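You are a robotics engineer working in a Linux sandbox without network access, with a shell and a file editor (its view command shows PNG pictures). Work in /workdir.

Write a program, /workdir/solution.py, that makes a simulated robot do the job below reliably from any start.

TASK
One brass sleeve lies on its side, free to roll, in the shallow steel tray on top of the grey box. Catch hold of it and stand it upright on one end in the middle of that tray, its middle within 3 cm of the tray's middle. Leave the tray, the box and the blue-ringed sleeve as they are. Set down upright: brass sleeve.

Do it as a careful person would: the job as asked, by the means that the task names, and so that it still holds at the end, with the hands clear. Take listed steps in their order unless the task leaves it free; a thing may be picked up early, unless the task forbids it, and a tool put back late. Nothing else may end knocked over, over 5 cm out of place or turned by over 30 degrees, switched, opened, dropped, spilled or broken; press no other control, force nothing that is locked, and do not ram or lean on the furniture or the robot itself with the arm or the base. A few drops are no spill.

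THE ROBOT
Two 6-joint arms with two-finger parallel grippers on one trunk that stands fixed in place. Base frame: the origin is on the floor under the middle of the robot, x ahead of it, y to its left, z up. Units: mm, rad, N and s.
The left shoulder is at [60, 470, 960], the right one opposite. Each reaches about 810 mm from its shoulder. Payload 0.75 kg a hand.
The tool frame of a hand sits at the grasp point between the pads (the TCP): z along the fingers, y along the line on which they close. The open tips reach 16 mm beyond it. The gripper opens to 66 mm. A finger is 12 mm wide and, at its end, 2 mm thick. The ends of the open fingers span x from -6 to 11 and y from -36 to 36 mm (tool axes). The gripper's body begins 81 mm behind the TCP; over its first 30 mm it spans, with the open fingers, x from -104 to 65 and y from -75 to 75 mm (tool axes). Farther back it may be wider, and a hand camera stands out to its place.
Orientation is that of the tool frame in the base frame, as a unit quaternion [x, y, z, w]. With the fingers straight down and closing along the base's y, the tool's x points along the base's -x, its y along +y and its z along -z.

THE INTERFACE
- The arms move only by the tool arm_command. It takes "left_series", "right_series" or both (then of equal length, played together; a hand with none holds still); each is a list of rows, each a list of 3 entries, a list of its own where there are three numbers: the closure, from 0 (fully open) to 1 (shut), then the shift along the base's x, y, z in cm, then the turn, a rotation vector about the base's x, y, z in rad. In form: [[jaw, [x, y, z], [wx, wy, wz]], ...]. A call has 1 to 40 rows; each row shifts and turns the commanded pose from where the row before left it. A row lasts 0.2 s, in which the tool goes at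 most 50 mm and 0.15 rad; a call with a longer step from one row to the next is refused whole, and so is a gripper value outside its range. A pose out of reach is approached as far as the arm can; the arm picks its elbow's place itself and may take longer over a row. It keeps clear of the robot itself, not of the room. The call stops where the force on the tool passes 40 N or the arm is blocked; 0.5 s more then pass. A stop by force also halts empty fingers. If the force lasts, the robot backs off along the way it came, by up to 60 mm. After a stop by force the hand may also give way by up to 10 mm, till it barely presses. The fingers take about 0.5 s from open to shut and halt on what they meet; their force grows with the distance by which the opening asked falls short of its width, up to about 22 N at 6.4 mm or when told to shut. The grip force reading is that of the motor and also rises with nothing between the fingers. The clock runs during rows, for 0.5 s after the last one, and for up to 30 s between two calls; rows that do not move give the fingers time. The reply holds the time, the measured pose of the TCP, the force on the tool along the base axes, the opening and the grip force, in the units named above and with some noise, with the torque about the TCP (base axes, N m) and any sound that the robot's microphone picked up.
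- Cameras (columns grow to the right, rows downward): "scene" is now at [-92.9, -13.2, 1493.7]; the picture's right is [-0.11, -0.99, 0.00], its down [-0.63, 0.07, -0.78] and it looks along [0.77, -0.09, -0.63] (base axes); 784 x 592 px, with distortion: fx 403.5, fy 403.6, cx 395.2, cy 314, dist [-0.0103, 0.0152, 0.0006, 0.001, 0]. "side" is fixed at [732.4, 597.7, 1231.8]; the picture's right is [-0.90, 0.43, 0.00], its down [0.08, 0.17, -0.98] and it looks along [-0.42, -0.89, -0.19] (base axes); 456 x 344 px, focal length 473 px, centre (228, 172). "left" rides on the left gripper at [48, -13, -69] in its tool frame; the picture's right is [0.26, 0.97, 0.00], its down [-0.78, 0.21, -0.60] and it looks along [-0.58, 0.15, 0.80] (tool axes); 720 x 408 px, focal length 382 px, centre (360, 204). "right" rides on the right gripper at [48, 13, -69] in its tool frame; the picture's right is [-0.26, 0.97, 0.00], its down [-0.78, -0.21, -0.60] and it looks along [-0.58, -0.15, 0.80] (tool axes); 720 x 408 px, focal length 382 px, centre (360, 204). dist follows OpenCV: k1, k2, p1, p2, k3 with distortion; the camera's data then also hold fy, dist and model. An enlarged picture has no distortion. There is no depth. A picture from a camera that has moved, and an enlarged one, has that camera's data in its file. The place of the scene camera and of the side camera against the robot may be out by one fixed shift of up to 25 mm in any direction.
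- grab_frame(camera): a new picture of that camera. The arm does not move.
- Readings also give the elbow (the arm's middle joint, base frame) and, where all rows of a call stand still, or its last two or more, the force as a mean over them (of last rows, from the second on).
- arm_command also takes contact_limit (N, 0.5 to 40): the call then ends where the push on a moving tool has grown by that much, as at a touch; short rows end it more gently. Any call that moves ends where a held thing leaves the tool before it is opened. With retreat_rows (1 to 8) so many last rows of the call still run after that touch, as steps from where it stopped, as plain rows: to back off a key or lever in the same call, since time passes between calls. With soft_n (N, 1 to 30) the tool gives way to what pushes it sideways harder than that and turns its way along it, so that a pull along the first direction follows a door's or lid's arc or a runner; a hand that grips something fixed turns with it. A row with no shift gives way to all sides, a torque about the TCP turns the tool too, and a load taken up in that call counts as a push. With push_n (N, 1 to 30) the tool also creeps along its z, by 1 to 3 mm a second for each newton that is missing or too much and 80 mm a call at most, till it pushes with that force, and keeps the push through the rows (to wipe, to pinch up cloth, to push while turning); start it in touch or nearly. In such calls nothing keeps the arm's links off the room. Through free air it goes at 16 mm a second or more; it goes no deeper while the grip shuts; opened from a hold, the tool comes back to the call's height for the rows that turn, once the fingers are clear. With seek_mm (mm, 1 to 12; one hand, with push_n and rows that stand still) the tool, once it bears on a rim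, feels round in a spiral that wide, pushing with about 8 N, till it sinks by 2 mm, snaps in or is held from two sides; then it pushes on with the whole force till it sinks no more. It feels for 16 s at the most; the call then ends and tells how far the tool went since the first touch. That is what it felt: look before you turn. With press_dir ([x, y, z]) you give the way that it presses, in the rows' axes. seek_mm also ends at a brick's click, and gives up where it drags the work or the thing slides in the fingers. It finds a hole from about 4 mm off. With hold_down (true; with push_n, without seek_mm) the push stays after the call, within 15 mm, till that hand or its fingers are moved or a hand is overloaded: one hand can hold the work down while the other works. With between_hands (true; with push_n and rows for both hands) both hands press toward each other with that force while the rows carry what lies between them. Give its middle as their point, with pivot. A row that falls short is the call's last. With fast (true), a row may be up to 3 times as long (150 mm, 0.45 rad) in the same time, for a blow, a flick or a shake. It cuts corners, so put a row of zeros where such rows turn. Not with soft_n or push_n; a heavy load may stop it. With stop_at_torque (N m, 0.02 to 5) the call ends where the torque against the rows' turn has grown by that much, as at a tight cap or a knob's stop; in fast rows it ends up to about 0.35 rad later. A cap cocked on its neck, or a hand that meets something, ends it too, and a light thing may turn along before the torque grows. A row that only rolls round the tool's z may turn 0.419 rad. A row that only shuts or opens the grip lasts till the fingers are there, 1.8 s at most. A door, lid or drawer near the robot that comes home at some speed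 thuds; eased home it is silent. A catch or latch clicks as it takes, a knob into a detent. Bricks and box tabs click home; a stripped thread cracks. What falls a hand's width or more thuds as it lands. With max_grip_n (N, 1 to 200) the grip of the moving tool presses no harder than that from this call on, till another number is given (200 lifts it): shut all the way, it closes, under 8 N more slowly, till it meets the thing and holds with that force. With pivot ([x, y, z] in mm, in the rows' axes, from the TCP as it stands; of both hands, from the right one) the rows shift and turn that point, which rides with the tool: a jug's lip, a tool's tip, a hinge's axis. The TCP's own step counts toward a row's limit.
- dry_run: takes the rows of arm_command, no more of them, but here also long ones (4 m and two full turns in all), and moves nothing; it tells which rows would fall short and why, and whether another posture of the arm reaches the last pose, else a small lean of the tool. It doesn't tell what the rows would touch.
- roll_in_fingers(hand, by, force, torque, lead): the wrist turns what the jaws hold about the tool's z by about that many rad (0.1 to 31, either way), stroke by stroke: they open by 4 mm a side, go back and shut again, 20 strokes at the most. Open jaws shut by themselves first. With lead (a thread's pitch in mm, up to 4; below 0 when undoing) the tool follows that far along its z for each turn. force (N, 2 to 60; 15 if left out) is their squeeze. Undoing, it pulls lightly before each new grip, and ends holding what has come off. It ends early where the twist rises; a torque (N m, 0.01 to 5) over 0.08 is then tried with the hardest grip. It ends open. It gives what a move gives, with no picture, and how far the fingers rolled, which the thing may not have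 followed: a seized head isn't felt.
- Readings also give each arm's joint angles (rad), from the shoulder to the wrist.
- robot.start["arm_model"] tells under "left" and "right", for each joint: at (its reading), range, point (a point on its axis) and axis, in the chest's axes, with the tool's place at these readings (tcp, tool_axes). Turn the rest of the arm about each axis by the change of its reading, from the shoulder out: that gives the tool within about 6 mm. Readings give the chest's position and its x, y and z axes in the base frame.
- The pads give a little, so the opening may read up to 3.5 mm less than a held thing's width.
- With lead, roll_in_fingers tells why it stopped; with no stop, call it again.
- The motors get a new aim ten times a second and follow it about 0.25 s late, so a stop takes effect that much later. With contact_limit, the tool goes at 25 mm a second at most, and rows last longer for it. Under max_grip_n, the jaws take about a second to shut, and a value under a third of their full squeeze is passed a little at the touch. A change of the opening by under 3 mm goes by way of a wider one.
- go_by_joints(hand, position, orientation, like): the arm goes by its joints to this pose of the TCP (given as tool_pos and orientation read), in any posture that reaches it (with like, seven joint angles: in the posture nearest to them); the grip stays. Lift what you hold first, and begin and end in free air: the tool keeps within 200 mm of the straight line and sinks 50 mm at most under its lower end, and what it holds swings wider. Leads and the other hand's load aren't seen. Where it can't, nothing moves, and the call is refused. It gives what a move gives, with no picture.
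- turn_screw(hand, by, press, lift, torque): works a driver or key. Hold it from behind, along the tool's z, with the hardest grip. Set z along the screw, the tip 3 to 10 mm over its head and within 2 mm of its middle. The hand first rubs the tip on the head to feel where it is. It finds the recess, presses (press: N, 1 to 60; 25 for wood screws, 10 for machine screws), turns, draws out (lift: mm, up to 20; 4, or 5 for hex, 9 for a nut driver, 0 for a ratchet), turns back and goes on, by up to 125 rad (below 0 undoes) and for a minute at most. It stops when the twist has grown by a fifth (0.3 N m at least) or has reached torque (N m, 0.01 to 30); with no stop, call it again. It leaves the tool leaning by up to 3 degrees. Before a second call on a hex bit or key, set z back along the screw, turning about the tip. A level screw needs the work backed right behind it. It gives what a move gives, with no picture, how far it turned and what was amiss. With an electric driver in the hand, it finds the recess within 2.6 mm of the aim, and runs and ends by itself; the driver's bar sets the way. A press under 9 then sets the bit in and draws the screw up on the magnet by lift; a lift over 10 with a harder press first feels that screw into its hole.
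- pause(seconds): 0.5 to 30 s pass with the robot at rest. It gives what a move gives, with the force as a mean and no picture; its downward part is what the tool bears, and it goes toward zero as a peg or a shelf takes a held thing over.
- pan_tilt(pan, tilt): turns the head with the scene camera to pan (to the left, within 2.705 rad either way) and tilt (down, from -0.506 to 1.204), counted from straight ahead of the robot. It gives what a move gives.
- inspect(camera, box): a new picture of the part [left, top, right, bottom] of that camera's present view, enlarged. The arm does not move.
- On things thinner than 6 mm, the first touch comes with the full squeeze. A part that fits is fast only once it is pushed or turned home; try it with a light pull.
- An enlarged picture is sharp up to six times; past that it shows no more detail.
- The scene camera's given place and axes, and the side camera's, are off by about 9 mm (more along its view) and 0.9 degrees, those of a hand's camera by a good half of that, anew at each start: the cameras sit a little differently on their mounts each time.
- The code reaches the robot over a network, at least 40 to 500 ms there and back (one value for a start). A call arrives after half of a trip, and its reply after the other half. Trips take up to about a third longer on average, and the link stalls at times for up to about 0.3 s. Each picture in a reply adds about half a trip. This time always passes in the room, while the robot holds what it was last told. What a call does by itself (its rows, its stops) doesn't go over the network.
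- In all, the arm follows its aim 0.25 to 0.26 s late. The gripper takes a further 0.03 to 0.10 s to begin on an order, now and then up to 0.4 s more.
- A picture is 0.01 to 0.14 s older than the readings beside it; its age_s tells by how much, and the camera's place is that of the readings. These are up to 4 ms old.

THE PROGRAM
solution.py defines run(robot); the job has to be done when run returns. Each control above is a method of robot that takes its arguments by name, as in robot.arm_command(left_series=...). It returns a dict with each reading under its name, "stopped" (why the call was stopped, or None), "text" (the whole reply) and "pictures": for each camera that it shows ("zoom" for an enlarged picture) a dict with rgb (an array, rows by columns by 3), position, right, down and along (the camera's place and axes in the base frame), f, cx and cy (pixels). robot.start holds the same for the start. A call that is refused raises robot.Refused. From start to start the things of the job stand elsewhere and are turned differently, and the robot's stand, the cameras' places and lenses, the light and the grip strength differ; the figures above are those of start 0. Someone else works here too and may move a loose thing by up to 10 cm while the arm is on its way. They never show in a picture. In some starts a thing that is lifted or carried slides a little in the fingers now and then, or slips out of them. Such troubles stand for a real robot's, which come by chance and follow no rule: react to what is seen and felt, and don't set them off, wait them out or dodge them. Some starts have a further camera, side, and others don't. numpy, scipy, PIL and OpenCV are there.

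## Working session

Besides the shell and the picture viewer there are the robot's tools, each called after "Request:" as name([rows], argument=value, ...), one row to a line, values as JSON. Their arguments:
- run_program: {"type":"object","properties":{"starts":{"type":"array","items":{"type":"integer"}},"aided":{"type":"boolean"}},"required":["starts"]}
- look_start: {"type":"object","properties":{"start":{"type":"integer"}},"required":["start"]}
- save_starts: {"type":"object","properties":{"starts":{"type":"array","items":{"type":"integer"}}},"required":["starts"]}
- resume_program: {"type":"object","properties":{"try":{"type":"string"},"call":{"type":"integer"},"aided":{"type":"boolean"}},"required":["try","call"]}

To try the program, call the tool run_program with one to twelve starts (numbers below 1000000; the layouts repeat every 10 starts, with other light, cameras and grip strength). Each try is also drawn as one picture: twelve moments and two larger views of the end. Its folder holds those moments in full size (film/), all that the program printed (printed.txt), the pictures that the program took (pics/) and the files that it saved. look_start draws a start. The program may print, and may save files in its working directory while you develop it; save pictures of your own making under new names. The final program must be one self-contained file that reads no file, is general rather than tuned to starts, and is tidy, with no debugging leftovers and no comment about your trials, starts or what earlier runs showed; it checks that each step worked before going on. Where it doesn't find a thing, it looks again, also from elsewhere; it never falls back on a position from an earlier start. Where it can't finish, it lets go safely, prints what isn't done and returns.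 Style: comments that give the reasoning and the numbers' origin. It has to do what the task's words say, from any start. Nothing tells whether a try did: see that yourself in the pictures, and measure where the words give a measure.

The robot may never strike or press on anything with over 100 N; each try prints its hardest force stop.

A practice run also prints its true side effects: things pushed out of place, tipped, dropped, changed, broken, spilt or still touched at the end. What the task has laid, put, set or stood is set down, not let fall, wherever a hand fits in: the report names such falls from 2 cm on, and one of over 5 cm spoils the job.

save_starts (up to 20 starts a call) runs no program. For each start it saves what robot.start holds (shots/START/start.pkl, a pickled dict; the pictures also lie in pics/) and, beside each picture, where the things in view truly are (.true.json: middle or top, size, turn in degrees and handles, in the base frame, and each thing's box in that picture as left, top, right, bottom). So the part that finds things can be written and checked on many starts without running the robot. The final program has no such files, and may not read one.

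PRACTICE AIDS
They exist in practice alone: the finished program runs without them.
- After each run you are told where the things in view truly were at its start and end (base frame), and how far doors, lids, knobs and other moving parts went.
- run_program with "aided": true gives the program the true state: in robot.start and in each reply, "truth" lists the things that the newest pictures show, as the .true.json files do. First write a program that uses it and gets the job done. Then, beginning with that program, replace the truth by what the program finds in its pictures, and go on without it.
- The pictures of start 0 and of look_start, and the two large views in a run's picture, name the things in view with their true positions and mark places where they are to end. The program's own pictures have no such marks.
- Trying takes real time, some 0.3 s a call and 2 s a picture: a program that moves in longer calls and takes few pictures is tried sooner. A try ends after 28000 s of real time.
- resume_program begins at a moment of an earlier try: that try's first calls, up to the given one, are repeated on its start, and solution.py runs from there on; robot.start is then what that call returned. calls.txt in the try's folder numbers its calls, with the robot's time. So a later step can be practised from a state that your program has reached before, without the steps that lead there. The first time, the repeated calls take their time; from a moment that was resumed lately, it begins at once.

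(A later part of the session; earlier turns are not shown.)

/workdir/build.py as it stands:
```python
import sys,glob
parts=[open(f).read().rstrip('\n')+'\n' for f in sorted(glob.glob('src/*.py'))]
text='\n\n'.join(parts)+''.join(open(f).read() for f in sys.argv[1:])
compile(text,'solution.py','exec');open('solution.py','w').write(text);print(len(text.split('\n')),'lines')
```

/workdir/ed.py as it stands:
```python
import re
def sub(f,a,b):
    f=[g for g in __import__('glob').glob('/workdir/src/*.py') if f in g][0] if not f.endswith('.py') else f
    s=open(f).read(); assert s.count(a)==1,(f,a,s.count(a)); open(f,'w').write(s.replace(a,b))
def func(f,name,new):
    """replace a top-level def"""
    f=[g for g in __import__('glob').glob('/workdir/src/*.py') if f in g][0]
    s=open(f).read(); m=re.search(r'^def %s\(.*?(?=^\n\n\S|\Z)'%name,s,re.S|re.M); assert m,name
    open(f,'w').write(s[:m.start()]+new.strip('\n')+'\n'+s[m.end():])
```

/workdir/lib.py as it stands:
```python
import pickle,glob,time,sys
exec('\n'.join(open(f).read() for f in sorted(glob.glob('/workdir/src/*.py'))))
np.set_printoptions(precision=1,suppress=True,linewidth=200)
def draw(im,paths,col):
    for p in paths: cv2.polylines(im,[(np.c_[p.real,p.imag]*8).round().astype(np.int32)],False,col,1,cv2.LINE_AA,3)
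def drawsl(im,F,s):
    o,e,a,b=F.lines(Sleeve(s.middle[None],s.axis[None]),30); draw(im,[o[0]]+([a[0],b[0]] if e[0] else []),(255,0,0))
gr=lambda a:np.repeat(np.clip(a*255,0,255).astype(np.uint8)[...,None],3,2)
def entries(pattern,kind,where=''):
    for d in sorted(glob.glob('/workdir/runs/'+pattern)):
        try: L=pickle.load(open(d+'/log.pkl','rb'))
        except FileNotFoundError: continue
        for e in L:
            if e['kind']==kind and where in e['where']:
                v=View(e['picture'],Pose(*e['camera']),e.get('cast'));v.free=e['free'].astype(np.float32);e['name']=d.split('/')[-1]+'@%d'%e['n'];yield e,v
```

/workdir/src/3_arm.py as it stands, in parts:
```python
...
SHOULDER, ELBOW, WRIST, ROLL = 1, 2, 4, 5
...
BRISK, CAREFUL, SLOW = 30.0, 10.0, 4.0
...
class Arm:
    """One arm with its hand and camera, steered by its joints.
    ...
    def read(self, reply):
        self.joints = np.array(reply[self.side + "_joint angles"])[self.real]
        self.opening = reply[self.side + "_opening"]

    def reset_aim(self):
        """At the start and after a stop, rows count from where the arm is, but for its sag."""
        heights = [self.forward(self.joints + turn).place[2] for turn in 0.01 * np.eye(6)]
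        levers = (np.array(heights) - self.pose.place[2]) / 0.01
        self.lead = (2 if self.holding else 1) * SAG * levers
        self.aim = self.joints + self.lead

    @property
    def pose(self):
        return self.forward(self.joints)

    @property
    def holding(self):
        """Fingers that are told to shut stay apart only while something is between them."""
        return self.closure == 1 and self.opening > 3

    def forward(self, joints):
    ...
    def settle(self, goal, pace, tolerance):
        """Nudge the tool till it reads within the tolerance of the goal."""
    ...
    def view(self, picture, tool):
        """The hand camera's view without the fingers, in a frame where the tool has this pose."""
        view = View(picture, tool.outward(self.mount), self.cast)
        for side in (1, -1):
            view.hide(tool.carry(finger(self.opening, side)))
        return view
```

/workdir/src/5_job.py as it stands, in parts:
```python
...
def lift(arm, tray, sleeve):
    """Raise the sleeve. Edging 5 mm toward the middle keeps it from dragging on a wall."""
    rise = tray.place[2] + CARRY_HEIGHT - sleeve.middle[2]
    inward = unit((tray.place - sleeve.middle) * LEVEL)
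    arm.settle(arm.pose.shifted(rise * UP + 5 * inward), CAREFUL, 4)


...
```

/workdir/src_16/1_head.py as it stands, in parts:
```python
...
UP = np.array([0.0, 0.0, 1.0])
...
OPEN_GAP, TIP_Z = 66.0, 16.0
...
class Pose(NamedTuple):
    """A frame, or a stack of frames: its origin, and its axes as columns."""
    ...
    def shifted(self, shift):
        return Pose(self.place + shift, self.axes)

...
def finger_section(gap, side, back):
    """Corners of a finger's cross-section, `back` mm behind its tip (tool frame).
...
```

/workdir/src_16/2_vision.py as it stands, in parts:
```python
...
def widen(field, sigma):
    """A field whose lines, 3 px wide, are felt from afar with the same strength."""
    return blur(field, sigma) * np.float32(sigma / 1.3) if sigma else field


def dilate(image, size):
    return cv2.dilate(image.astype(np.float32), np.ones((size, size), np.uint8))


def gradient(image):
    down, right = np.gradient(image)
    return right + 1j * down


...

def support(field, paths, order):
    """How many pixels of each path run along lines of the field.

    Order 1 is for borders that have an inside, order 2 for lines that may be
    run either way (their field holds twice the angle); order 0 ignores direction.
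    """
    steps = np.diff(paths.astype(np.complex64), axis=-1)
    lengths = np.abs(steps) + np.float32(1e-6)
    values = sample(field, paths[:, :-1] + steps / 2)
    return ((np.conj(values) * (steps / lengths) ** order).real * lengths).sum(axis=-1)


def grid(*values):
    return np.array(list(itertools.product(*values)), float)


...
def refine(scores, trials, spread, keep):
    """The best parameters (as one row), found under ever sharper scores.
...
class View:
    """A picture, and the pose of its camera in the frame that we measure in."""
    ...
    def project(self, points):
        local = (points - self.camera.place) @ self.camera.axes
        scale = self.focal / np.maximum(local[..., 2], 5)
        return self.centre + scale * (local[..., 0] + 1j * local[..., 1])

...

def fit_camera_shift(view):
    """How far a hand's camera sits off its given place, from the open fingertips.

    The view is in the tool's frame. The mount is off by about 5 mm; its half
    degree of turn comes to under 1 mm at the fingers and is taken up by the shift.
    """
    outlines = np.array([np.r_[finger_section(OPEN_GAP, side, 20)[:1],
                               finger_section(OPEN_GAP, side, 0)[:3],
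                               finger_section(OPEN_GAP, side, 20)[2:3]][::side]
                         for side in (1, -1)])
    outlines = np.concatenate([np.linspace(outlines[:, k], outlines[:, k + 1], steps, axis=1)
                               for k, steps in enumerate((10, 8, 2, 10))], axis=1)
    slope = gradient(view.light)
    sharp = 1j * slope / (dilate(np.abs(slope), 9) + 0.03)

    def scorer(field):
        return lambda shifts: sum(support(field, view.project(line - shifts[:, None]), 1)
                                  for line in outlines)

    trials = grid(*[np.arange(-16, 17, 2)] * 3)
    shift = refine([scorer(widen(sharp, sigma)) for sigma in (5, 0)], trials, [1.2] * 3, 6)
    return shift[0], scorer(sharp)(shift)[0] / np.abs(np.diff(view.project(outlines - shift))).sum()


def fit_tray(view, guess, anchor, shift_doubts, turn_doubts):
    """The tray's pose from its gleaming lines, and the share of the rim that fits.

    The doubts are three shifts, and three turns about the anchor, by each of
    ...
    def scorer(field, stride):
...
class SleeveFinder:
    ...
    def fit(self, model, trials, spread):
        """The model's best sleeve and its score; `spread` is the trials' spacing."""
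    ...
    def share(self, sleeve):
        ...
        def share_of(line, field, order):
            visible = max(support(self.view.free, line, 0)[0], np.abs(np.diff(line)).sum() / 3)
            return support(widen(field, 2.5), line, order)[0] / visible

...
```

```bash
cd /workdir && python - <<'E'
from ed import *
sub('job','''    arm.settle(arm.pose.shifted(rise * UP + 5 * inward), CAREFUL, 4)
''','''    arm.brace()
    arm.settle(arm.pose.shifted(rise * UP + 5 * inward), CAREFUL, 4)
''')
sub('arm','''    @property
    def pose(self):''','''    def brace(self):
        """Let the shoulder's motor bear the sleeve rather than its friction, which reads as a force.

        Under this load the shoulder sinks with a lead below 0.03 rad and rises with one above 0.06.
        """
        self.lead[SHOULDER] = -0.045

    @property
    def pose(self):''')
E
python build.py dev.py
```

```text
1200 lines
```

Request:
run_program(starts=[22,24,31,33,35,39], aided=true)

```text
start 22: the program ran to its end; ended at 88 s after 50 calls; force stops 0; side effects: none; picture: runs/019_start22/film.png
truly, at the start (base frame, mm): brass sleeve middle [465.0, 6.0, 1010.0], turned -90.0 degrees; blank tray top [520.0, 6.0, 983.0], turned -90.0 degrees; steel tray middle [520.0, 6.0, 990.0], turned -90.0 degrees; box lid middle [520.0, 6.0, 967.0], turned 0.0 degrees; shipping box middle [520.0, 6.0, 911.0], turned 0.0 degrees
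truly, at the end (base frame, mm): brass sleeve middle [523.0, 6.0, 1017.0], turned 105.0 degrees; blank tray top [520.0, 6.0, 983.0], turned -90.0 degrees; steel tray middle [520.0, 6.0, 990.0], turned -90.0 degrees; box lid middle [520.0, 6.0, 967.0], turned 0.0 degrees; shipping box middle [520.0, 6.0, 911.0], turned 0.0 degrees
truly, parts that move: parts scale tare button slides from 0 (shut) to 2 (open) mm: -0 at the start, -0 to -0 on the way, -0 at the end; slide back button slides from 0 (shut) to 4 (open) mm: -0 at the start, -0 to -0 on the way, -0 at the end
2.1 993.3] err [-11.8 -18.1  10.3] turn [0.4 1.3 0.8] share 0.50 1.5s
    @47 TRAY [525.9  -9.3 979. ] err [  5.9 -15.3  -4. ] turn [0.1 0.  0.5] share 0.57 1.0s
    @47 TRAY [526.   -9.3 978.9] err [  6.  -15.3  -4.1] turn [0.1 0.  0.5] share 0.57 0.8s
    @47 IN_TRAY [ 526.9   -9.7 1012.5] tilt 0 yaw -76 rel [ 1.  -0.3 33.5] relerr [-2.  -0.3 -0.5] share 0.59 TRUE [ 3.  0. 34.] tilt 0 err [  3.9 -15.7  -4.5] 0.6s
The sleeve stands 1 mm from the tray's middle.
Done.
END [ 3.  0. 34.] tilt 0.0

start 24: the program ran to its end; ended at 98 s after 52 calls; force stops 0; side effects: none; picture: runs/019_start24/film.png
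truly, at the start (base frame, mm): brass sleeve middle [490.0, 0.0, 1010.0], turned -90.0 degrees; blank tray top [545.0, 0.0, 983.0], turned -90.0 degrees; steel tray middle [545.0, 0.0, 990.0], turned -90.0 degrees; box lid middle [545.0, 0.0, 967.0], turned 0.0 degrees; shipping box middle [545.0, 0.0, 911.0], turned 0.0 degrees
truly, at the end (base frame, mm): brass sleeve middle [552.0, 3.0, 1017.0], turned 69.0 degrees; blank tray top [545.0, 0.0, 983.0], turned -90.0 degrees; steel tray middle [545.0, 0.0, 990.0], turned -90.0 degrees; box lid middle [545.0, 0.0, 967.0], turned 0.0 degrees
truly, parts that move: parts scale tare button slides from 0 (shut) to 2 (open) mm: -0 at the start, -0 to -0 on the way, -0 at the end; slide back button slides from 0 (shut) to 4 (open) mm: -0 at the start, -0 to -0 on the way, -0 at the end; slide out button slides from 0 (shut) to 4 (open) mm: -0 at the start, -0 to -0 on the way, -0 at the end; cycle start button slides from 0 (shut) to 4 (open) mm: -0 at the start, -0 to -0 on the way, -0 at the end; ram back button slides from 0 (shut) to 4 (open) mm: -0 at the start, -0 to -0 on the way, -0 at the end; clamp button slides from 0 (shut) to 4 (open) mm: -0 at the start, -0 to -0 on the way, -0 at the end
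41.6] err [-81.4   3.1  58.6] turn [0.4 0.3 1. ] share 0.31 1.0s
    @50 TRAY [542.2  21.4 968.3] err [ -2.8  21.4 -14.7] turn [ 0.6 -0.2  1. ] share 0.50 0.8s
    @50 TRAY [542.2  21.4 968.3] err [ -2.8  21.4 -14.7] turn [ 0.6 -0.2  1. ] share 0.50 1.1s
    @50 IN_TRAY [ 549.4   24.4 1001.8] tilt 1 yaw 69 rel [ 7.4  3.2 33.5] relerr [ 0.4  0.2 -0.5] share 0.60 TRUE [ 7.  3. 34.] tilt 0 err [ -2.6  21.4 -15.2] 0.6s
The sleeve stands 8 mm from the tray's middle.
Done.
END [ 7.  3. 34.] tilt 0.0

start 31: the program ran to its end; ended at 98 s after 49 calls; force stops 0; side effects: none; picture: runs/019_start31/film.png
truly, at the start (base frame, mm): brass sleeve middle [434.0, 0.0, 1010.0], turned -90.0 degrees; blank tray top [489.0, 0.0, 983.0], turned -90.0 degrees; steel tray middle [489.0, 0.0, 990.0], turned -90.0 degrees; box lid middle [489.0, 0.0, 967.0], turned 0.0 degrees; shipping box middle [489.0, 0.0, 911.0], turned 0.0 degrees
truly, at the end (base frame, mm): brass sleeve middle [488.0, 4.0, 1017.0], turned 78.0 degrees; blank tray top [489.0, 0.0, 983.0], turned -90.0 degrees; steel tray middle [489.0, 0.0, 990.0], turned -90.0 degrees; box lid middle [489.0, 0.0, 967.0], turned 0.0 degrees; shipping box middle [489.0, 0.0, 911.0], turned 0.0 degrees
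truly, parts that move: parts scale tare button slides from 0 (shut) to 2 (open) mm: -0 at the start, -0 to -0 on the way, -0 at the end
.8 980.5] err [-13.4  -6.8  -2.5] turn [0.1 1.7 0.8] share 0.49 1.3s
    @48 TRAY [492.2  -3.8 965.9] err [  3.2  -3.8 -17.1] turn [-0.   0.2  0.6] share 0.57 1.6s
    @48 TRAY [492.2  -3.8 965.9] err [  3.2  -3.8 -17.1] turn [-0.   0.2  0.7] share 0.57 1.7s
    @48 IN_TRAY [491.7   0.5 999.4] tilt 0 yaw 3 rel [-0.6  4.3 33.5] relerr [ 0.4  0.3 -0.5] share 0.57 TRUE [-1.  4. 34.] tilt 0 err [  3.7  -3.5 -17.6] 1.5s
The sleeve stands 4 mm from the tray's middle.
Done.
END [-1.  4. 34.] tilt 0.0

start 33: the program ran to its end; ended at 88 s after 50 calls; force stops 0; side effects: none; picture: runs/019_start33/film.png
truly, at the start (base frame, mm): brass sleeve middle [465.0, -34.0, 1010.0], turned -90.0 degrees; blank tray top [520.0, -34.0, 983.0], turned -90.0 degrees; steel tray middle [520.0, -34.0, 990.0], turned -90.0 degrees; box lid middle [520.0, -34.0, 967.0], turned 0.0 degrees; shipping box middle [520.0, -34.0, 911.0], turned 0.0 degrees
truly, at the end (base frame, mm): brass sleeve middle [520.0, -34.0, 1017.0], turned 102.0 degrees; blank tray top [520.0, -34.0, 983.0], turned -90.0 degrees; steel tray middle [520.0, -34.0, 990.0], turned -90.0 degrees; box lid middle [520.0, -34.0, 967.0], turned 0.0 degrees; shipping box middle [520.0, -34.0, 911.0], turned 0.0 degrees
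truly, parts that move: parts scale tare button slides from 0 (shut) to 2 (open) mm: -0 at the start, -0 to -0 on the way, -0 at the end; slide back button slides from 0 (shut) to 4 (open) mm: -0 at the start, -0 to -0 on the way, -0 at the end; slide out button slides from 0 (shut) to 4 (open) mm: -0 at the start, -0 to -0 on the way, -0 at the end
9 1.553 0.124 1.819 0.684] lead [  3 -16   2  -3   0   0] F15 o 65.8 
    @47 TRAY [518.1 -29.3 971.3] err [ -1.9   4.7 -11.7] turn [1.2 0.2 0.3] share 0.50 1.2s
    @47 TRAY [518.3 -29.3 971.2] err [ -1.7   4.7 -11.8] turn [1.2 0.2 0.3] share 0.50 1.5s
    @47 IN_TRAY [ 517.   -30.3 1004.7] tilt 1 yaw -81 rel [-1.4 -0.3 33.5] relerr [-1.4 -0.3 -0.5] share 0.50 TRUE [ 0.  0. 34.] tilt 0 err [ -3.    3.7 -12.3] 1.2s
The sleeve stands 1 mm from the tray's middle.
Done.
END [ 0.  0. 34.] tilt 0.0

start 35: the program ran to its end; ended at 84 s after 49 calls; force stops 0; side effects: none; picture: runs/019_start35/film.png
truly, at the start (base frame, mm): brass sleeve middle [515.0, 33.0, 1010.0], turned -90.0 degrees; blank tray top [570.0, 33.0, 983.0], turned -90.0 degrees; steel tray middle [570.0, 33.0, 990.0], turned -90.0 degrees; box lid middle [570.0, 33.0, 967.0], turned 0.0 degrees; shipping box middle [570.0, 33.0, 911.0], turned 0.0 degrees
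truly, at the end (base frame, mm): brass sleeve middle [573.0, 36.0, 1017.0], turned 76.0 degrees; blank tray top [570.0, 33.0, 983.0], turned -90.0 degrees; steel tray middle [570.0, 33.0, 990.0], turned -90.0 degrees; box lid middle [570.0, 33.0, 967.0], turned 0.0 degrees
truly, parts that move: parts scale tare button slides from 0 (shut) to 2 (open) mm: -0 at the start, -0 to -0 on the way, -0 at the end; slide back button slides from 0 (shut) to 4 (open) mm: -0 at the start, -0 to -0 on the way, -0 at the end
0.284 1.571 0.017 1.792 0.730] lead [  1 -13  -5   1  10   0] F13 o 65.9 
    @47 TRAY [566.6  42.9 974.3] err [-3.4  9.9 -8.7] turn [ 0.5 -0.   0.2] share 0.51 1.1s
    @47 TRAY [566.8  42.9 974.2] err [-3.2  9.9 -8.8] turn [ 0.5 -0.   0.2] share 0.51 0.9s
    @47 IN_TRAY [ 568.4   45.3 1007.7] tilt 0 yaw 88 rel [ 1.7  2.7 33.5] relerr [-1.3 -0.3 -0.5] share 0.58 TRUE [ 3.  3. 34.] tilt 0 err [-4.6  9.3 -9.3] 0.8s
The sleeve stands 3 mm from the tray's middle.
Done.
END [ 3.  3. 34.] tilt 0.0

start 39: the program ran to its end; ended at 193 s after 79 calls; force stops 0; side effects: none; picture: runs/019_start39/film.png
truly, at the start (base frame, mm): brass sleeve middle [515.0, 22.0, 1010.0], turned -90.0 degrees; blank tray top [570.0, 22.0, 983.0], turned -90.0 degrees; steel tray middle [570.0, 22.0, 990.0], turned -90.0 degrees; box lid middle [570.0, 22.0, 967.0], turned 0.0 degrees; shipping box middle [570.0, 22.0, 911.0], turned 0.0 degrees
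truly, at the end (base frame, mm): brass sleeve middle [576.0, 26.0, 1017.0], turned -111.0 degrees; blank tray top [570.0, 22.0, 983.0], turned -90.0 degrees; steel tray middle [570.0, 22.0, 990.0], turned -90.0 degrees; box lid middle [570.0, 22.0, 967.0], turned 0.0 degrees
truly, parts that move: parts scale tare button slides from 0 (shut) to 2 (open) mm: -0 at the start, -0 to -0 on the way, -0 at the end; slide back button slides from 0 (shut) to 4 (open) mm: -0 at the start, -0 to -0 on the way, -0 at the end; slide out button slides from 0 (shut) to 4 (open) mm: -0 at the start, -0 to -0 on the way, -0 at the end
4.2] err [-90.  -28.3  71.2] turn [ 0.   0.2 -0.1] share 0.31 1.1s
    @77 TRAY [585.8  16.  960.9] err [ 15.8  -6.  -22.1] turn [ 0.   0.1 -0. ] share 0.52 1.0s
    @77 TRAY [585.8  15.9 960.8] err [ 15.8  -6.1 -22.2] turn [ 0.   0.1 -0. ] share 0.52 1.2s
    @77 IN_TRAY [590.7  19.9 994.3] tilt 0 yaw -15 rel [ 4.9  4.  33.5] relerr [-1.1  0.  -0.5] share 0.62 TRUE [ 6.  4. 34.] tilt 0 err [ 14.7  -6.1 -22.7] 1.0s
The sleeve stands 6 mm from the tray's middle.
Done.
END [ 6.  4. 34.] tilt 0.0
```

```bash
cd /workdir && python summ.py 019 | cut -c1-700; for s in 22 24 31 33 35 39; do echo -n "$s: "; grep -E "^ *[0-9]+ +[0-9.]+ [lr] (lift|turn_up|set_down|withdraw)" runs/019_start$s/printed.txt | sed -E 's/^ *[0-9]+ +[0-9.]+ [lr] (.).* F([0-9]+) .*/\1\2/' | tr '\n' ' '; echo; done;  grep -E "^ *[0-9]+ +[0-9.]+ [lr] (set_down|withdraw)" runs/019_start24/printed.txt | sed 's/  */ /g; s/\[ /[/g'
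```

```text
019_start22 @[-55. 0. 27.]tilt 90 yaw 0 | right heading 0 slope 48 lean 0 clear 9.8 stretch 0.932 | H[9.3 -1.1 5.5]49 t90 | H[9.5 -1.2 5.7]48 t1 | @[3. 0. 34.]tilt 0 yaw -76 | Done. | END [3. 0. 34.] tilt 0.0 | min shares 0.35 0.56 0.34 0.55 0.47 looks 5
019_start24 @[-55. 0. 27.]tilt 90 yaw 1 | left heading 1 slope 48 lean 0 clear 9.8 stretch 0.931 | H[9. 0.1 4.8]49 t89 | H[9.4 0.2 5.1]44 t6 | @[7. 3. 34.]tilt 1 yaw 69 | Done. | END [7. 3. 34.] tilt 0.0 | min shares 0.31 0.58 0.50 0.61 0.59 looks 6
019_start31 @[-55. 0. 27.]tilt 90 yaw 1 | left heading 1 slope 48 lean 0 clear 9.8 stretch 0.924 | H[6.9 0.2 8.5]48 t90 | H[6.5 0.7 9.2]49 t2 | @[-1. 4. 34.]tilt 0 yaw 3 | Done. | END [-1. 4. 34.] tilt 0.0 | min shares 0.49 0.47 0.61 0.48 0.40 looks 9
019_start33 @[-55. 0. 27.]tilt 90 yaw 0 | @[-55. 0. 27.]tilt 1 yaw 58 | right heading 0 slope 48 lean 0 clear 9.8 stretch 0.896 | H[6.5 -1.1 9.6]49 t90 | H[9.7 -1.1 12.4]46 t4 | @[0. 0. 34.]tilt 1 yaw -81 | Done. | END [0. 0. 34.] tilt 0.0 | min shares 0.31 0.24 0.37 0.64 0.53 looks 6
019_start35 @[-55. 0. 27.]tilt 90 yaw 0 | left heading 0 slope 48 lean 0 clear 9.8 stretch 0.924 | H[4.2 0.2 11. ]49 t89 | H[4.2 0.2 12.5]46 t5 | @[3. 3. 34.]tilt 0 yaw 88 | Done. | END [3. 3. 34.] tilt 0.0 | min shares 0.36 0.54 0.59 0.58 0.52 looks 5
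019_start39 @[-55. 0. 27.]tilt 90 yaw -0 | left heading -0 slope 48 lean -6 clear 7.6 stretch 0.947 | H[11.5 0.3 4. ]48 t89 | !26 turn_upright/carry stopped in row 1 (left hand): the held thing left the tool;  | Setback: slipped out of the fingers. | @[-2. 63. 27.]tilt 90 yaw -45 | left heading -45 slope 45 lean -3 clear 1.2 stretch 0.877 | H[6.6 0.4 6.3]44 t89 | H[6.4 0.4 6.5]44 t7 | @[6. 4. 34.]tilt 0 yaw -15 | Done. | END [6. 4. 34.] tilt 0.0 | min shares 0.30 0.53 0.58 0.53 0.45 looks 11
22: l12 t11 t26 t12 t15 t19 s34 s22 s35 s29 s27 s10 s28 s30 s26 s32 s34 s21 w7 w32 
24: l18 l26 l24 t20 t13 t11 t19 s33 s32 s29 s27 s28 s28 s31 s30 s28 s32 s7 w18 w26 
31: l20 t12 t23 t26 t25 s22 s24 s24 s25 s21 s18 s23 s27 s27 s21 s2 w9 w12 
33: l12 t14 t25 t18 t23 s24 s23 s21 s19 s22 s17 s21 s25 s19 s28 s11 w10 w11 
35: l27 t6 t17 t17 t33 s33 s32 s18 s26 s29 s26 s23 s25 s30 s29 s25 s23 w11 w28 
39: l30 t20 t30 t2 t1 w2 w19 w3 l17 l16 t32 t32 t28 t34 s9 s7 s2 s9 s7 s9 s8 s17 s31 s16 s3 w20 w28 
 34 65.2 l set_down [558.5 5.1 1045.2] miss [-0.3 -0.6 -0.2] q [0.862 0.742 0.719 -0.490 0.941 0.644] lead [1 -45 -42 -16 11 0] F33 o 53.2 
 35 66.5 l set_down [558.7 5.3 1044.6] miss [-0.1 -0.5 3.4] q [0.862 0.740 0.726 -0.494 0.935 0.648] lead [2 -43 -37 -21 11 0] F32 o 53.2 
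 36 67.8 l set_down [559.1 6.7 1041.5] miss [0.3 0.9 0.9] q [0.862 0.740 0.735 -0.503 0.934 0.649] lead [2 -43 -34 -19 6 2] F29 o 53.2 
 37 69.1 l set_down [559.5 6.9 1040.2] miss [0.7 1.1 2.7] q [0.862 0.738 0.745 -0.510 0.925 0.660] lead [2 -41 -31 -12 3 -1] F27 o 53.2 
 38 70.4 l set_down [559.2 6.5 1035.4] miss [0.4 0.8 -0.8] q [0.862 0.738 0.759 -0.511 0.915 0.661] lead [3 -41 -34 -8 3 -1] F28 o 53.2 
 39 71.7 l set_down [558.7 4.6 1031.3] miss [-0. -1.2 -0.1] q [0.862 0.737 0.775 -0.508 0.895 0.668] lead [3 -40 -37 -12 12 2] F28 o 53.2 
 40 73.0 l set_down [558.7 4.6 1028.4] miss [-0. -1.2 1.2] q [0.862 0.737 0.784 -0.511 0.888 0.675] lead [4 -40 -34 -19 16 7] F31 o 53.2 
 41 74.4 l set_down [559.8 7.2 1027.9] miss [1.1 1.4 3.5] q [0.862 0.735 0.791 -0.529 0.890 0.695] lead [4 -38 -29 -12 11 -3] F30 o 53.2 
 42 75.7 l set_down [559.2 6.7 1026.5] miss [0.4 0.9 2.5] q [0.862 0.735 0.794 -0.524 0.888 0.688] lead [5 -38 -21 -11 2 -2] F28 o 53.2 
 43 77.0 l set_down [559.2 5.8 1026.4] miss [0.5 0.1 3.9] q [0.862 0.731 0.805 -0.527 0.873 0.691] lead [5 -34 -19 -10 4 -2] F32 o 53.2 
 44 80.5 l set_down/set_jaws [560.1 6.4 1026.9] miss [0.9 0.6 0.5] q [0.862 0.731 0.806 -0.536 0.871 0.696] lead [5 -34 -20 -1 6 -7] F7 o 66.1 
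 45 82.1 l withdraw [559.1 5.7 1048.1] miss [-1. -0.7 -3.8] q [0.862 0.728 0.744 -0.506 0.916 0.642] lead [4 -31 -36 -8 15 1] F18 o 66.1 
 46 84.8 l withdraw [506.1 22.7 1117.3] miss [-0.2 -1.6 7.3] q [0.920 0.506 0.906 -0.531 0.981 0.674] lead [2 -29 -21 -9 16 2] F26 o 66.1 
```

View /workdir/runs/019_start39/film.png

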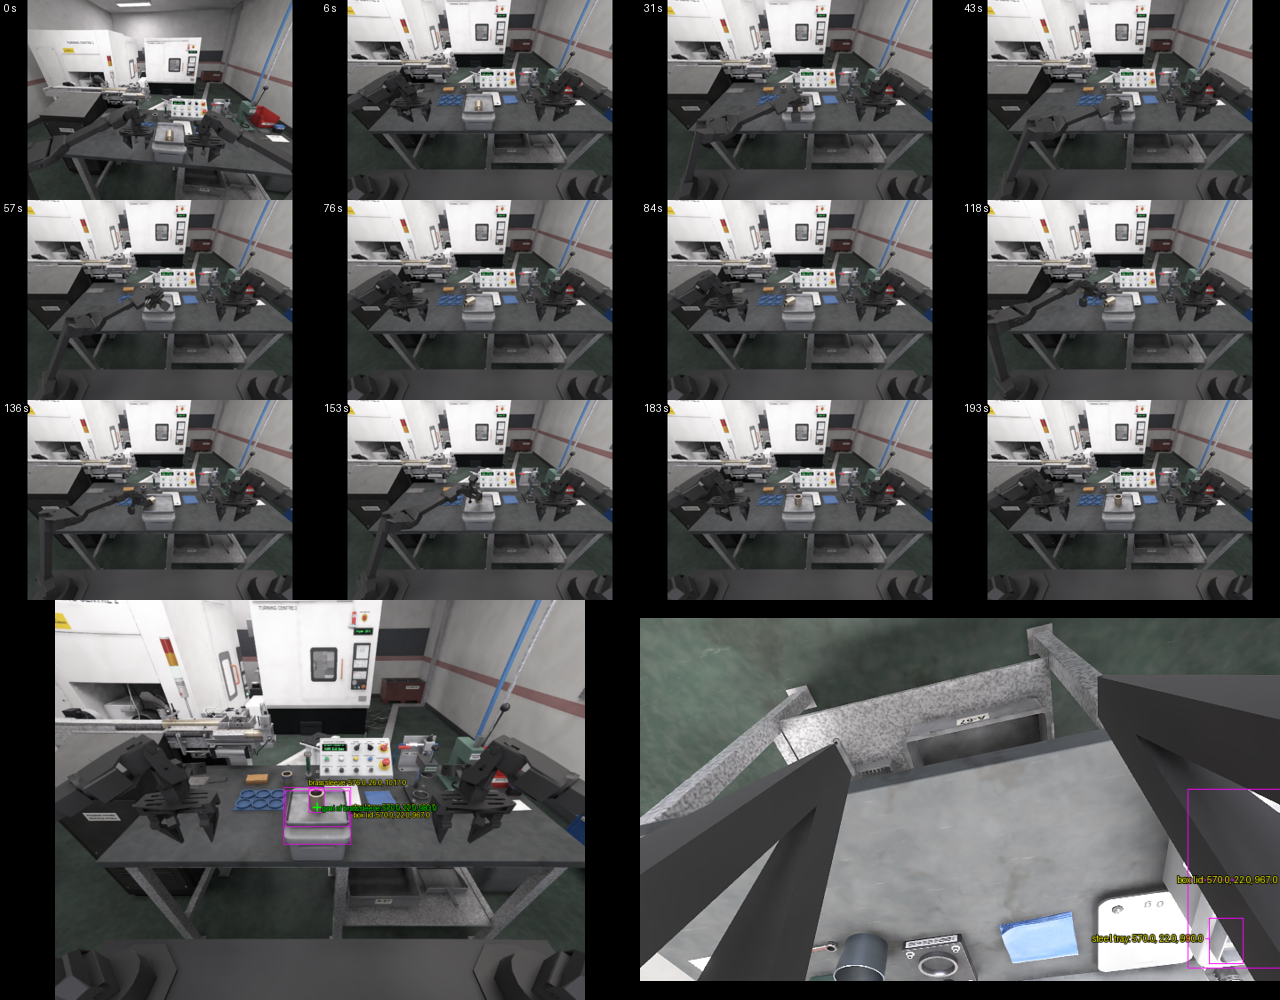

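```bash
cd /workdir && grep -H "CAM" runs/01[2-9]_*/printed.txt | sed 's/runs.//; s/.printed.txt: */ /; s/  */ /g' | sort -t t -k3,3n | awk '{k=$1; sub(/.*start/,"",k); $1="";$2=""; a[k]=a[k] " |" $0} END{for(k in a) print k, a[k]}' | sort -n | sed 's/share //g; s/  */ /g' | cut -c1-200
cat > t_c.py <<'E'
from lib import *
ims=[]
for d in sys.argv[1:]:
    n0=int(d.split('start')[1])
    class R: start=pickle.load(open('shots/%d/start.pkl'%n0,'rb'))
    side='right' if 'GRIP right' in open('runs/%s/printed.txt'%d).read() else 'left'
    arm=Arm(R,side)
    e,v=next(entries(d,'near','look_over'))
    v=View(e['picture'],arm.given_mount); shift,share=fit_camera_shift(v); print(d,shift,share)
    im=np.array(e['picture']['rgb'])
    for side in(1,-1):
        o=np.r_[finger_section(OPEN_GAP, side, 20)[:1],finger_section(OPEN_GAP, side, 0)[:3],finger_section(OPEN_GAP, side, 20)[2:3]]
        draw(im,[v.project(o-shift)],(255,0,0))
    ims.append(cv2.resize(im[30:250,100:620],None,fx=1.5,fy=1.5))
cv2.imwrite('pics/m.png',np.vstack([np.hstack(ims[i:i+2]) for i in range(0,len(ims),2)])[...,::-1])
E
python t_c.py 016_start22 019_start22 019_start33 016_start29
```

```text
1 | [-4.6 1.2 3.4] 0.64
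2 | [-2.3 -5. 5.5] 0.66
4 | [-0.2 0.5 3.1] 0.62
5 | [ 1. -0. -3.2] 0.65
6 | [-0.6 -3.3 1.8] 0.65
7 | [2.4 1.4 3.4] 0.62
9 | [-4.8 -0.6 4.3] 0.52
10 | [-6.4 7.7 -4.4] 0.55
16 | [ 2.4 0.5 -1.1] 0.67
19 | [-5.7 -2.6 14. ] 0.58
20 | [-8.5 -0.2 4.2] 0.56 | [-8.4 -0.2 4.1] 0.60
21 | [-6.2 4.6 2.4] 0.47
22 | [-9.5 0.3 6.1] 0.44 | [-13.5 1.4 5.5] 0.51 | [-9.6 0.3 6. ] 0.44 | [-7. -0.7 8.2] 0.33 | [-7.1 -0.6 8. ] 0.34 | [-7. -0.6 8.3] 0.34
23 | [-4.9 -1.2 -5.1] 0.51 | [-4.9 -1.1 -5.2] 0.57
24 | [-6. 4.8 1.6] 0.56 | [-6. 4.8 1.6] 0.57 | [-5.9 4.8 1.6] 0.50 | [-6. 4.8 1.6] 0.51 | [-5.9 4.8 1.6] 0.50
25 | [ 0.9 -5.4 -10.6] 0.66 | [ 0.9 -5.3 -10.6] 0.65 | [ 0.9 -5.5 -10.5] 0.61 | [ 0.9 -5.3 -10.6] 0.64 | [ 0.9 -5.4 -10.6] 0.66
26 | [4. 2.4 1. ] 0.61 | [4.1 2.4 1. ] 0.62
27 | [ 6.9 -8.6 -13.9] 0.62 | [ 6.9 -8.6 -13.8] 0.62
28 | [ 0.3 0.7 -2.6] 0.59 | [ 0.3 0.7 -2.6] 0.63 | [ 0.3 0.7 -2.4] 0.56
29 | [-4.5 1.2 -0.5] 0.48 | [ 0.5 -1.1 -1.7] 0.58 | [ 0.5 -1.2 -1.8] 0.59 | [-4.5 1.2 -0.6] 0.46
30 | [-1. 0.9 -6.9] 0.64 | [-1. 0.9 -6.9] 0.62
31 | [1.8 2.7 0.7] 0.62 | [1.7 2.7 0.6] 0.61
32 | [-5.9 0.7 1.7] 0.51 | [-5.8 0.7 2.3] 0.50
33 | [-13.1 -4.9 15. ] 0.43 | [-11.2 -5.8 16.4] 0.37
34 | [-3.5 -2.3 10.3] 0.63 | [-3.7 -2.3 10.5] 0.64
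35 | [-0.3 2. -9. ] 0.58 | [-0.3 2. -9. ] 0.58 | [-0.3 2. -9.1] 0.62 | [-0.3 2.1 -8.6] 0.58 | [-0.3 2.1 -8.7] 0.58 | [-0.3 2. -9.1] 0.63 | [-0.3 1.9 -9.1] 0.59
36 | [-3.2 -0.9 11. ] 0.64 | [-3.1 -0.9 10.9] 0.65
37 | [ 1.5 -5.2 -7.2] 0.51
38 | [ 4.8 -7.4 -12.4] 0.65 | [ 5.3 -7.3 -6.9] 0.34
39 | [ 2.2 -0.9 2. ] 0.60 | [ 2.2 -0.9 2. ] 0.65 | [ 2.3 -0.9 1.8] 0.58
016_start22 [-9.6  0.3  6. ] 0.44004602266202025
019_start22 [-7.  -0.6  8.3] 0.3355383866121233
019_start33 [-11.2  -5.8  16.4] 0.36677862726339305
016_start29 [-4.5  1.2 -0.6] 0.4574797119900254
```

View /workdir/pics/m.png

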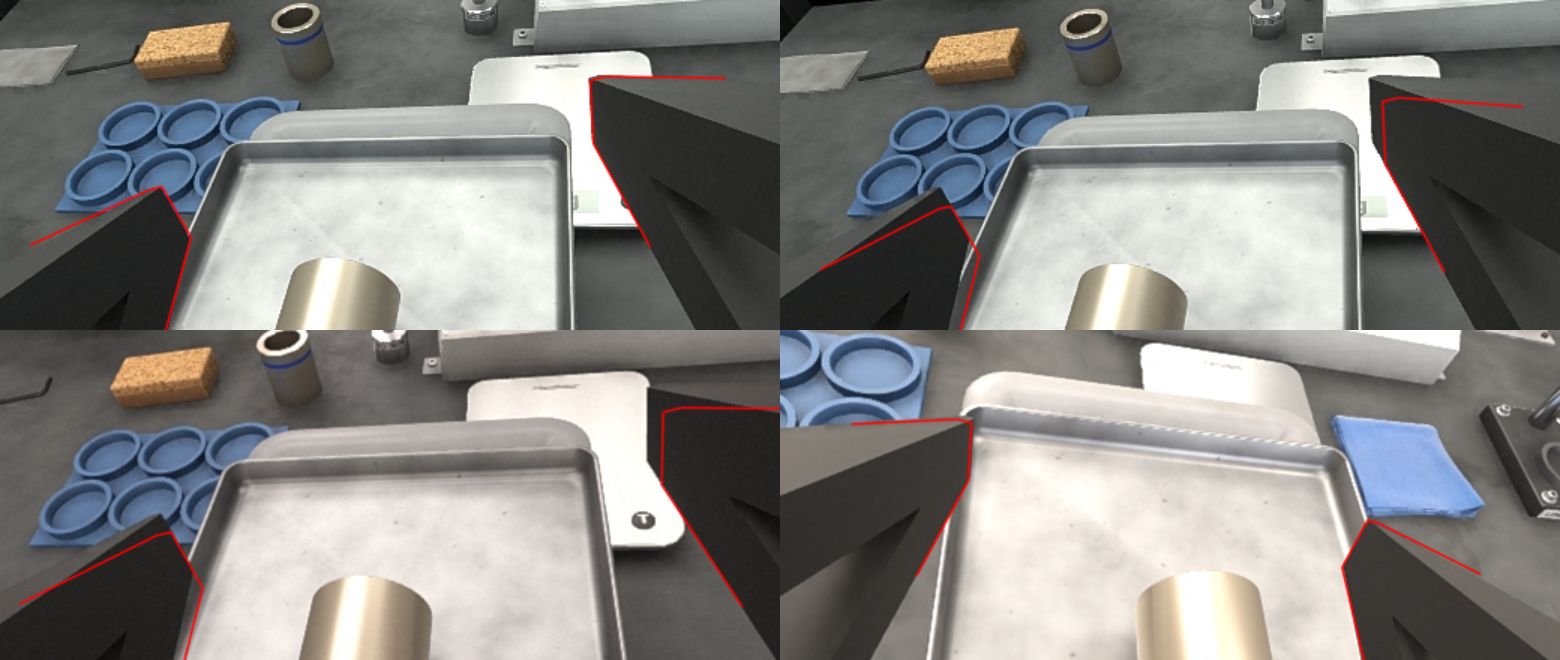

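```bash
cd /workdir && python - <<'E'
from ed import *
sub('vision','''    trials = grid(*[np.arange(-16, 17, 2)] * 3)
    shift = refine([scorer(widen(sharp, sigma)) for sigma in (5, 0)], trials, [1.2] * 3, 6)
    return shift[0], scorer(sharp)(shift)[0] / np.abs(np.diff(view.project(outlines - shift))).sum()
''','''    trials = grid(*[np.arange(-21, 22, 1.5)] * 3)
    shift = refine([scorer(widen(sharp, sigma)) for sigma in (3, 0)], trials, [1] * 3, 32)
    return shift[0], scorer(sharp)(shift)[0] / np.abs(np.diff(view.project(outlines - shift))).sum()
''')
E
cat > t_c2.py <<'E'
from lib import *
import collections
out=collections.defaultdict(list);T=[]
for e,v in entries('01[2-9]*','near','look_over'):
    n0=int(e['name'].split('start')[1].split('@')[0])
    class R: start=pickle.load(open('shots/%d/start.pkl'%n0,'rb'))
    side=min(('left','right'),key=lambda s:abs(R.start['pictures'][s]['f']-e['picture']['f']))
    arm=Arm(R,side);t=time.time()
    v=View(e['picture'],arm.given_mount); shift,share=fit_camera_shift(v); out[n0,side[0]].append(np.r_[shift,share*100]);T.append(time.time()-t)
for k in sorted(out):
    a=np.array(out[k]); print(*k,len(a),np.median(a,axis=0),'spread',np.ptp(a[:,:3],axis=0).max().round(1),'min',a[:,3].min().round())
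print(np.mean(T))
E
python t_c2.py | sed 's/  */ /g'
```

```text
1 l 1 [-4.6 1.2 3.4 63.8] spread 0.0 min 64.0
2 l 1 [-20. -12.8 21.4 18.5] spread 0.0 min 18.0
4 l 1 [-0.2 0.5 3.1 62.2] spread 0.0 min 62.0
5 l 1 [ 1. -0. -3.2 65.2] spread 0.0 min 65.0
6 l 1 [-0.6 -3.3 1.8 64.8] spread 0.0 min 65.0
7 l 1 [ 2.4 1.4 3.4 61.7] spread 0.0 min 62.0
9 l 1 [-4.8 -0.6 4.3 51.6] spread 0.0 min 52.0
10 l 2 [-11.9 3.8 16.1 41.4] spread 41.3 min 30.0
16 l 1 [ 2.3 0.5 -1.1 66.8] spread 0.0 min 67.0
19 l 1 [-5.7 -2.6 14. 58.3] spread 0.0 min 58.0
20 l 2 [-8.4 -0.2 4.1 58.1] spread 0.0 min 56.0
21 l 1 [-6.2 4.6 2.4 46.6] spread 0.0 min 47.0
22 l 7 [12.2 -4.3 4.2 32.1] spread 30.6 min 26.0
23 l 2 [ -9.6 -12. 23.2 25.1] spread 0.7 min 23.0
24 l 5 [-5.9 4.8 1.6 50.8] spread 0.1 min 50.0
25 l 5 [ 0.9 -5.4 -10.6 65.3] spread 0.2 min 61.0
26 l 2 [ 4.1 2.4 1. 61.6] spread 0.0 min 62.0
27 l 2 [-5.4 -4.1 28.7 30.8] spread 15.3 min 30.0
28 l 3 [ 0.3 0.7 -2.6 59.5] spread 0.2 min 57.0
29 l 5 [-4.5 1.2 -0.5 45.7] spread 20.8 min 20.0
30 l 3 [-1. 0.9 -6.9 62.1] spread 0.1 min 61.0
31 l 3 [ 1.8 2.7 0.7 60.7] spread 0.1 min 59.0
32 l 2 [-3.7 0.1 7. 23. ] spread 34.4 min 18.0
33 l 3 [ 3.6 -6.8 11.6 31.1] spread 8.9 min 22.0
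34 l 4 [-3.7 -2.3 10.5 63.8] spread 0.2 min 64.0
35 l 9 [-0.3 2. -9.1 59.2] spread 0.6 min 58.0
36 l 4 [-3.1 -1. 10.9 64.6] spread 0.2 min 64.0
37 l 2 [-8. 6.2 24.9 36.5] spread 0.8 min 35.0
38 l 4 [ 4.6 -7.4 -12.3 58.6] spread 0.3 min 56.0
39 l 4 [ 2.2 -0.9 2. 61.2] spread 0.2 min 58.0
0.5816245998244688
```

```bash
cd /workdir && python - <<'E'
s=open('t_c2.py').read()
a=s.index("    side=min"); b=s.index("for k in sorted")
s=s[:a]+'''    t=time.time()
    (shift,share),side=max(((fit_camera_shift(View(e['picture'],Arm(R,side).given_mount)),side) for side in('left','right')),key=lambda x:x[0][1])
    out[n0,side[0]].append(np.r_[shift,share*100]);T.append(time.time()-t)
'''+s[b:].replace("print(*k","(k[1]=='r' or a[:,3].min()<50) and print(*k")
open('t_c2.py','w').write(s)
E
python t_c2.py | sed 's/  */ /g'
```

```text
2 r 1 [-2.4 -5. 5.5 66.3] spread 0.0 min 66.0
10 l 2 [-11.9 3.8 16.1 41.4] spread 41.3 min 30.0
21 l 1 [-6.2 4.6 2.4 46.6] spread 0.0 min 47.0
22 r 6 [-16.1 -6.5 19.1 35.6] spread 19.7 min 32.0
23 r 2 [-4.9 -1.2 -5.2 54.2] spread 0.0 min 51.0
27 l 2 [-5.4 -4.1 28.7 30.8] spread 15.3 min 30.0
29 l 3 [-4.5 1.2 -0.6 46.6] spread 0.1 min 46.0
29 r 2 [ 0.5 -1.1 -1.7 58.2] spread 0.1 min 58.0
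32 r 2 [-8.9 -3.6 14.7 40.4] spread 24.9 min 31.0
33 r 3 [-12.1 -5.1 20. 36.2] spread 6.8 min 36.0
37 l 2 [-8. 6.2 24.9 36.5] spread 0.8 min 35.0
1.1142209121979862
```

```bash
cd /workdir && python - <<'E'
from ed import *
func('vision','fit_camera_shift','''
def fit_camera_shift(view):
    """How far a hand's camera sits off its given place, and the share of the fit.

    The view is in the tool's frame and shows the open fingertips. The mount is off
    by some 5 mm, along its view by up to 15; its half degree of turn comes to
    under 1 mm at the fingers and is taken up by the shift.
    """
    outlines = np.array([np.r_[finger_section(OPEN_GAP, side, 20)[:1],
                               finger_section(OPEN_GAP, side, 0)[:3],
                               finger_section(OPEN_GAP, side, 20)[2:3]][::side]
                         for side in (1, -1)])
    outlines = np.concatenate([np.linspace(outlines[:, k], outlines[:, k + 1], steps, axis=1)
                               for k, steps in enumerate((10, 8, 2, 10))], axis=1)
    slope = gradient(view.light)
    sharp = 1j * slope / (dilate(np.abs(slope), 9) + 0.03)

    def scorer(field):
        def share(shifts):
            tips = [view.project(outline - shifts[:, None]) for outline in outlines]
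            return sum(support(field, tip, 1) for tip in tips) / sum(map(path_lengths, tips))
        return share

    scores = [scorer(widen(sharp, sigma)) for sigma in (3, 0)]
    shift = refine(scores, grid(*[np.arange(-18, 19, 1.5)] * 3), [1, 1, 1], 32)
    return shift[0], scores[-1](shift)[0]
''')
sub('vision','''def support(field''','''def path_lengths(paths):
    return np.abs(np.diff(paths)).sum(axis=-1)


def support(field''')
sub('vision',"np.abs(np.diff(line)).sum() / 3)","path_lengths(line)[0] / 3)")
E
python t_c2.py | sed 's/  */ /g'
```

```text
2 r 1 [-2.3 -5. 5.5 66.3] spread 0.0 min 66.0
21 l 1 [-6.2 4.6 2.2 46.8] spread 0.0 min 47.0
22 r 6 [-7. -1.1 -0.4 43.7] spread 8.8 min 40.0
23 r 2 [-4.9 -1.2 -5.2 54.2] spread 0.0 min 51.0
29 l 3 [-4.5 1.2 -0.6 46.6] spread 0.0 min 46.0
29 r 2 [ 0.5 -1.1 -1.8 58.2] spread 0.0 min 58.0
32 r 2 [-5.8 0.7 2. 50.5] spread 0.5 min 50.0
33 r 3 [-12.6 -6. 5.8 39.1] spread 10.0 min 34.0
0.9412293922470276
```

```bash
cd /workdir && cat > t_c3.py <<'E'
from lib import *
import collections,os
if not os.path.exists('cam_cases.pkl'):
    cases=[]
    for e,v in entries('01[2-9]*','near','look_over'):
        n0=int(e['name'].split('start')[1].split('@')[0])
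        class R: start=pickle.load(open('shots/%d/start.pkl'%n0,'rb'))
        (shift,share),side=max(((fit_camera_shift(View(e['picture'],Arm(R,side).given_mount)),side) for side in('left','right')),key=lambda x:x[0][1])
        cases.append((n0,side,e['name'],e['picture'],tuple(Arm(R,side).given_mount)))
    for n0 in range(40):
        class R: start=pickle.load(open('shots/%d/start.pkl'%n0,'rb'))
        for side in('left','right'): cases.append((n0,side,'first',R.start['pictures'][side],tuple(Arm(R,side).given_mount)))
    pickle.dump(cases,open('cam_cases.pkl','wb'))
cases=pickle.load(open('cam_cases.pkl','rb'))
ims=[]
for n0,side,name,pic,mount in cases:
    if (n0,side) in((22,'right'),(33,'right')):
        v=View(pic,Pose(*mount)); shift,share=fit_camera_shift(v); print(n0,name,shift,'%.2f'%share)
        if name=='first' or name[:3]=='019':
            slope=gradient(v.light); sharp=1j*slope/(dilate(np.abs(slope),9)+0.03)
            im=np.array(pic['rgb']);g=gr(np.abs(sharp))
            for s in(1,-1):
                o=np.r_[finger_section(OPEN_GAP, s, 20)[:1],finger_section(OPEN_GAP, s, 0)[:3],finger_section(OPEN_GAP, s, 20)[2:3]]
                draw(im,[v.project(o-shift)],(255,0,0))
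            ims.append(np.hstack([im,g])[20:290])
cv2.imwrite('pics/m.png',np.vstack(ims)[...,::-1])
E
python t_c3.py
```

```text
22 012_start22@7 [-9.5  0.3  6. ] 0.44
33 014_start33@10 [-9.  -7.6  5.8] 0.34
33 014_start33@50 [-13.1  -4.9  15. ] 0.43
22 015_start22@10 [-9.6  0.3  5.9] 0.44
22 016_start22@8 [-7.4 -0.9  0.4] 0.40
22 017_start22@9 [-6.6 -1.3 -1.1] 0.44
22 018_start22@8 [-6.5 -1.3 -1.4] 0.43
22 019_start22@9 [-5.9 -1.6 -2.7] 0.45
33 019_start33@8 [-12.6  -6.    4.9] 0.39
22 first [-9.5  0.3  6.4] 0.64
33 first [-13.1  -5.   14.8] 0.48
```

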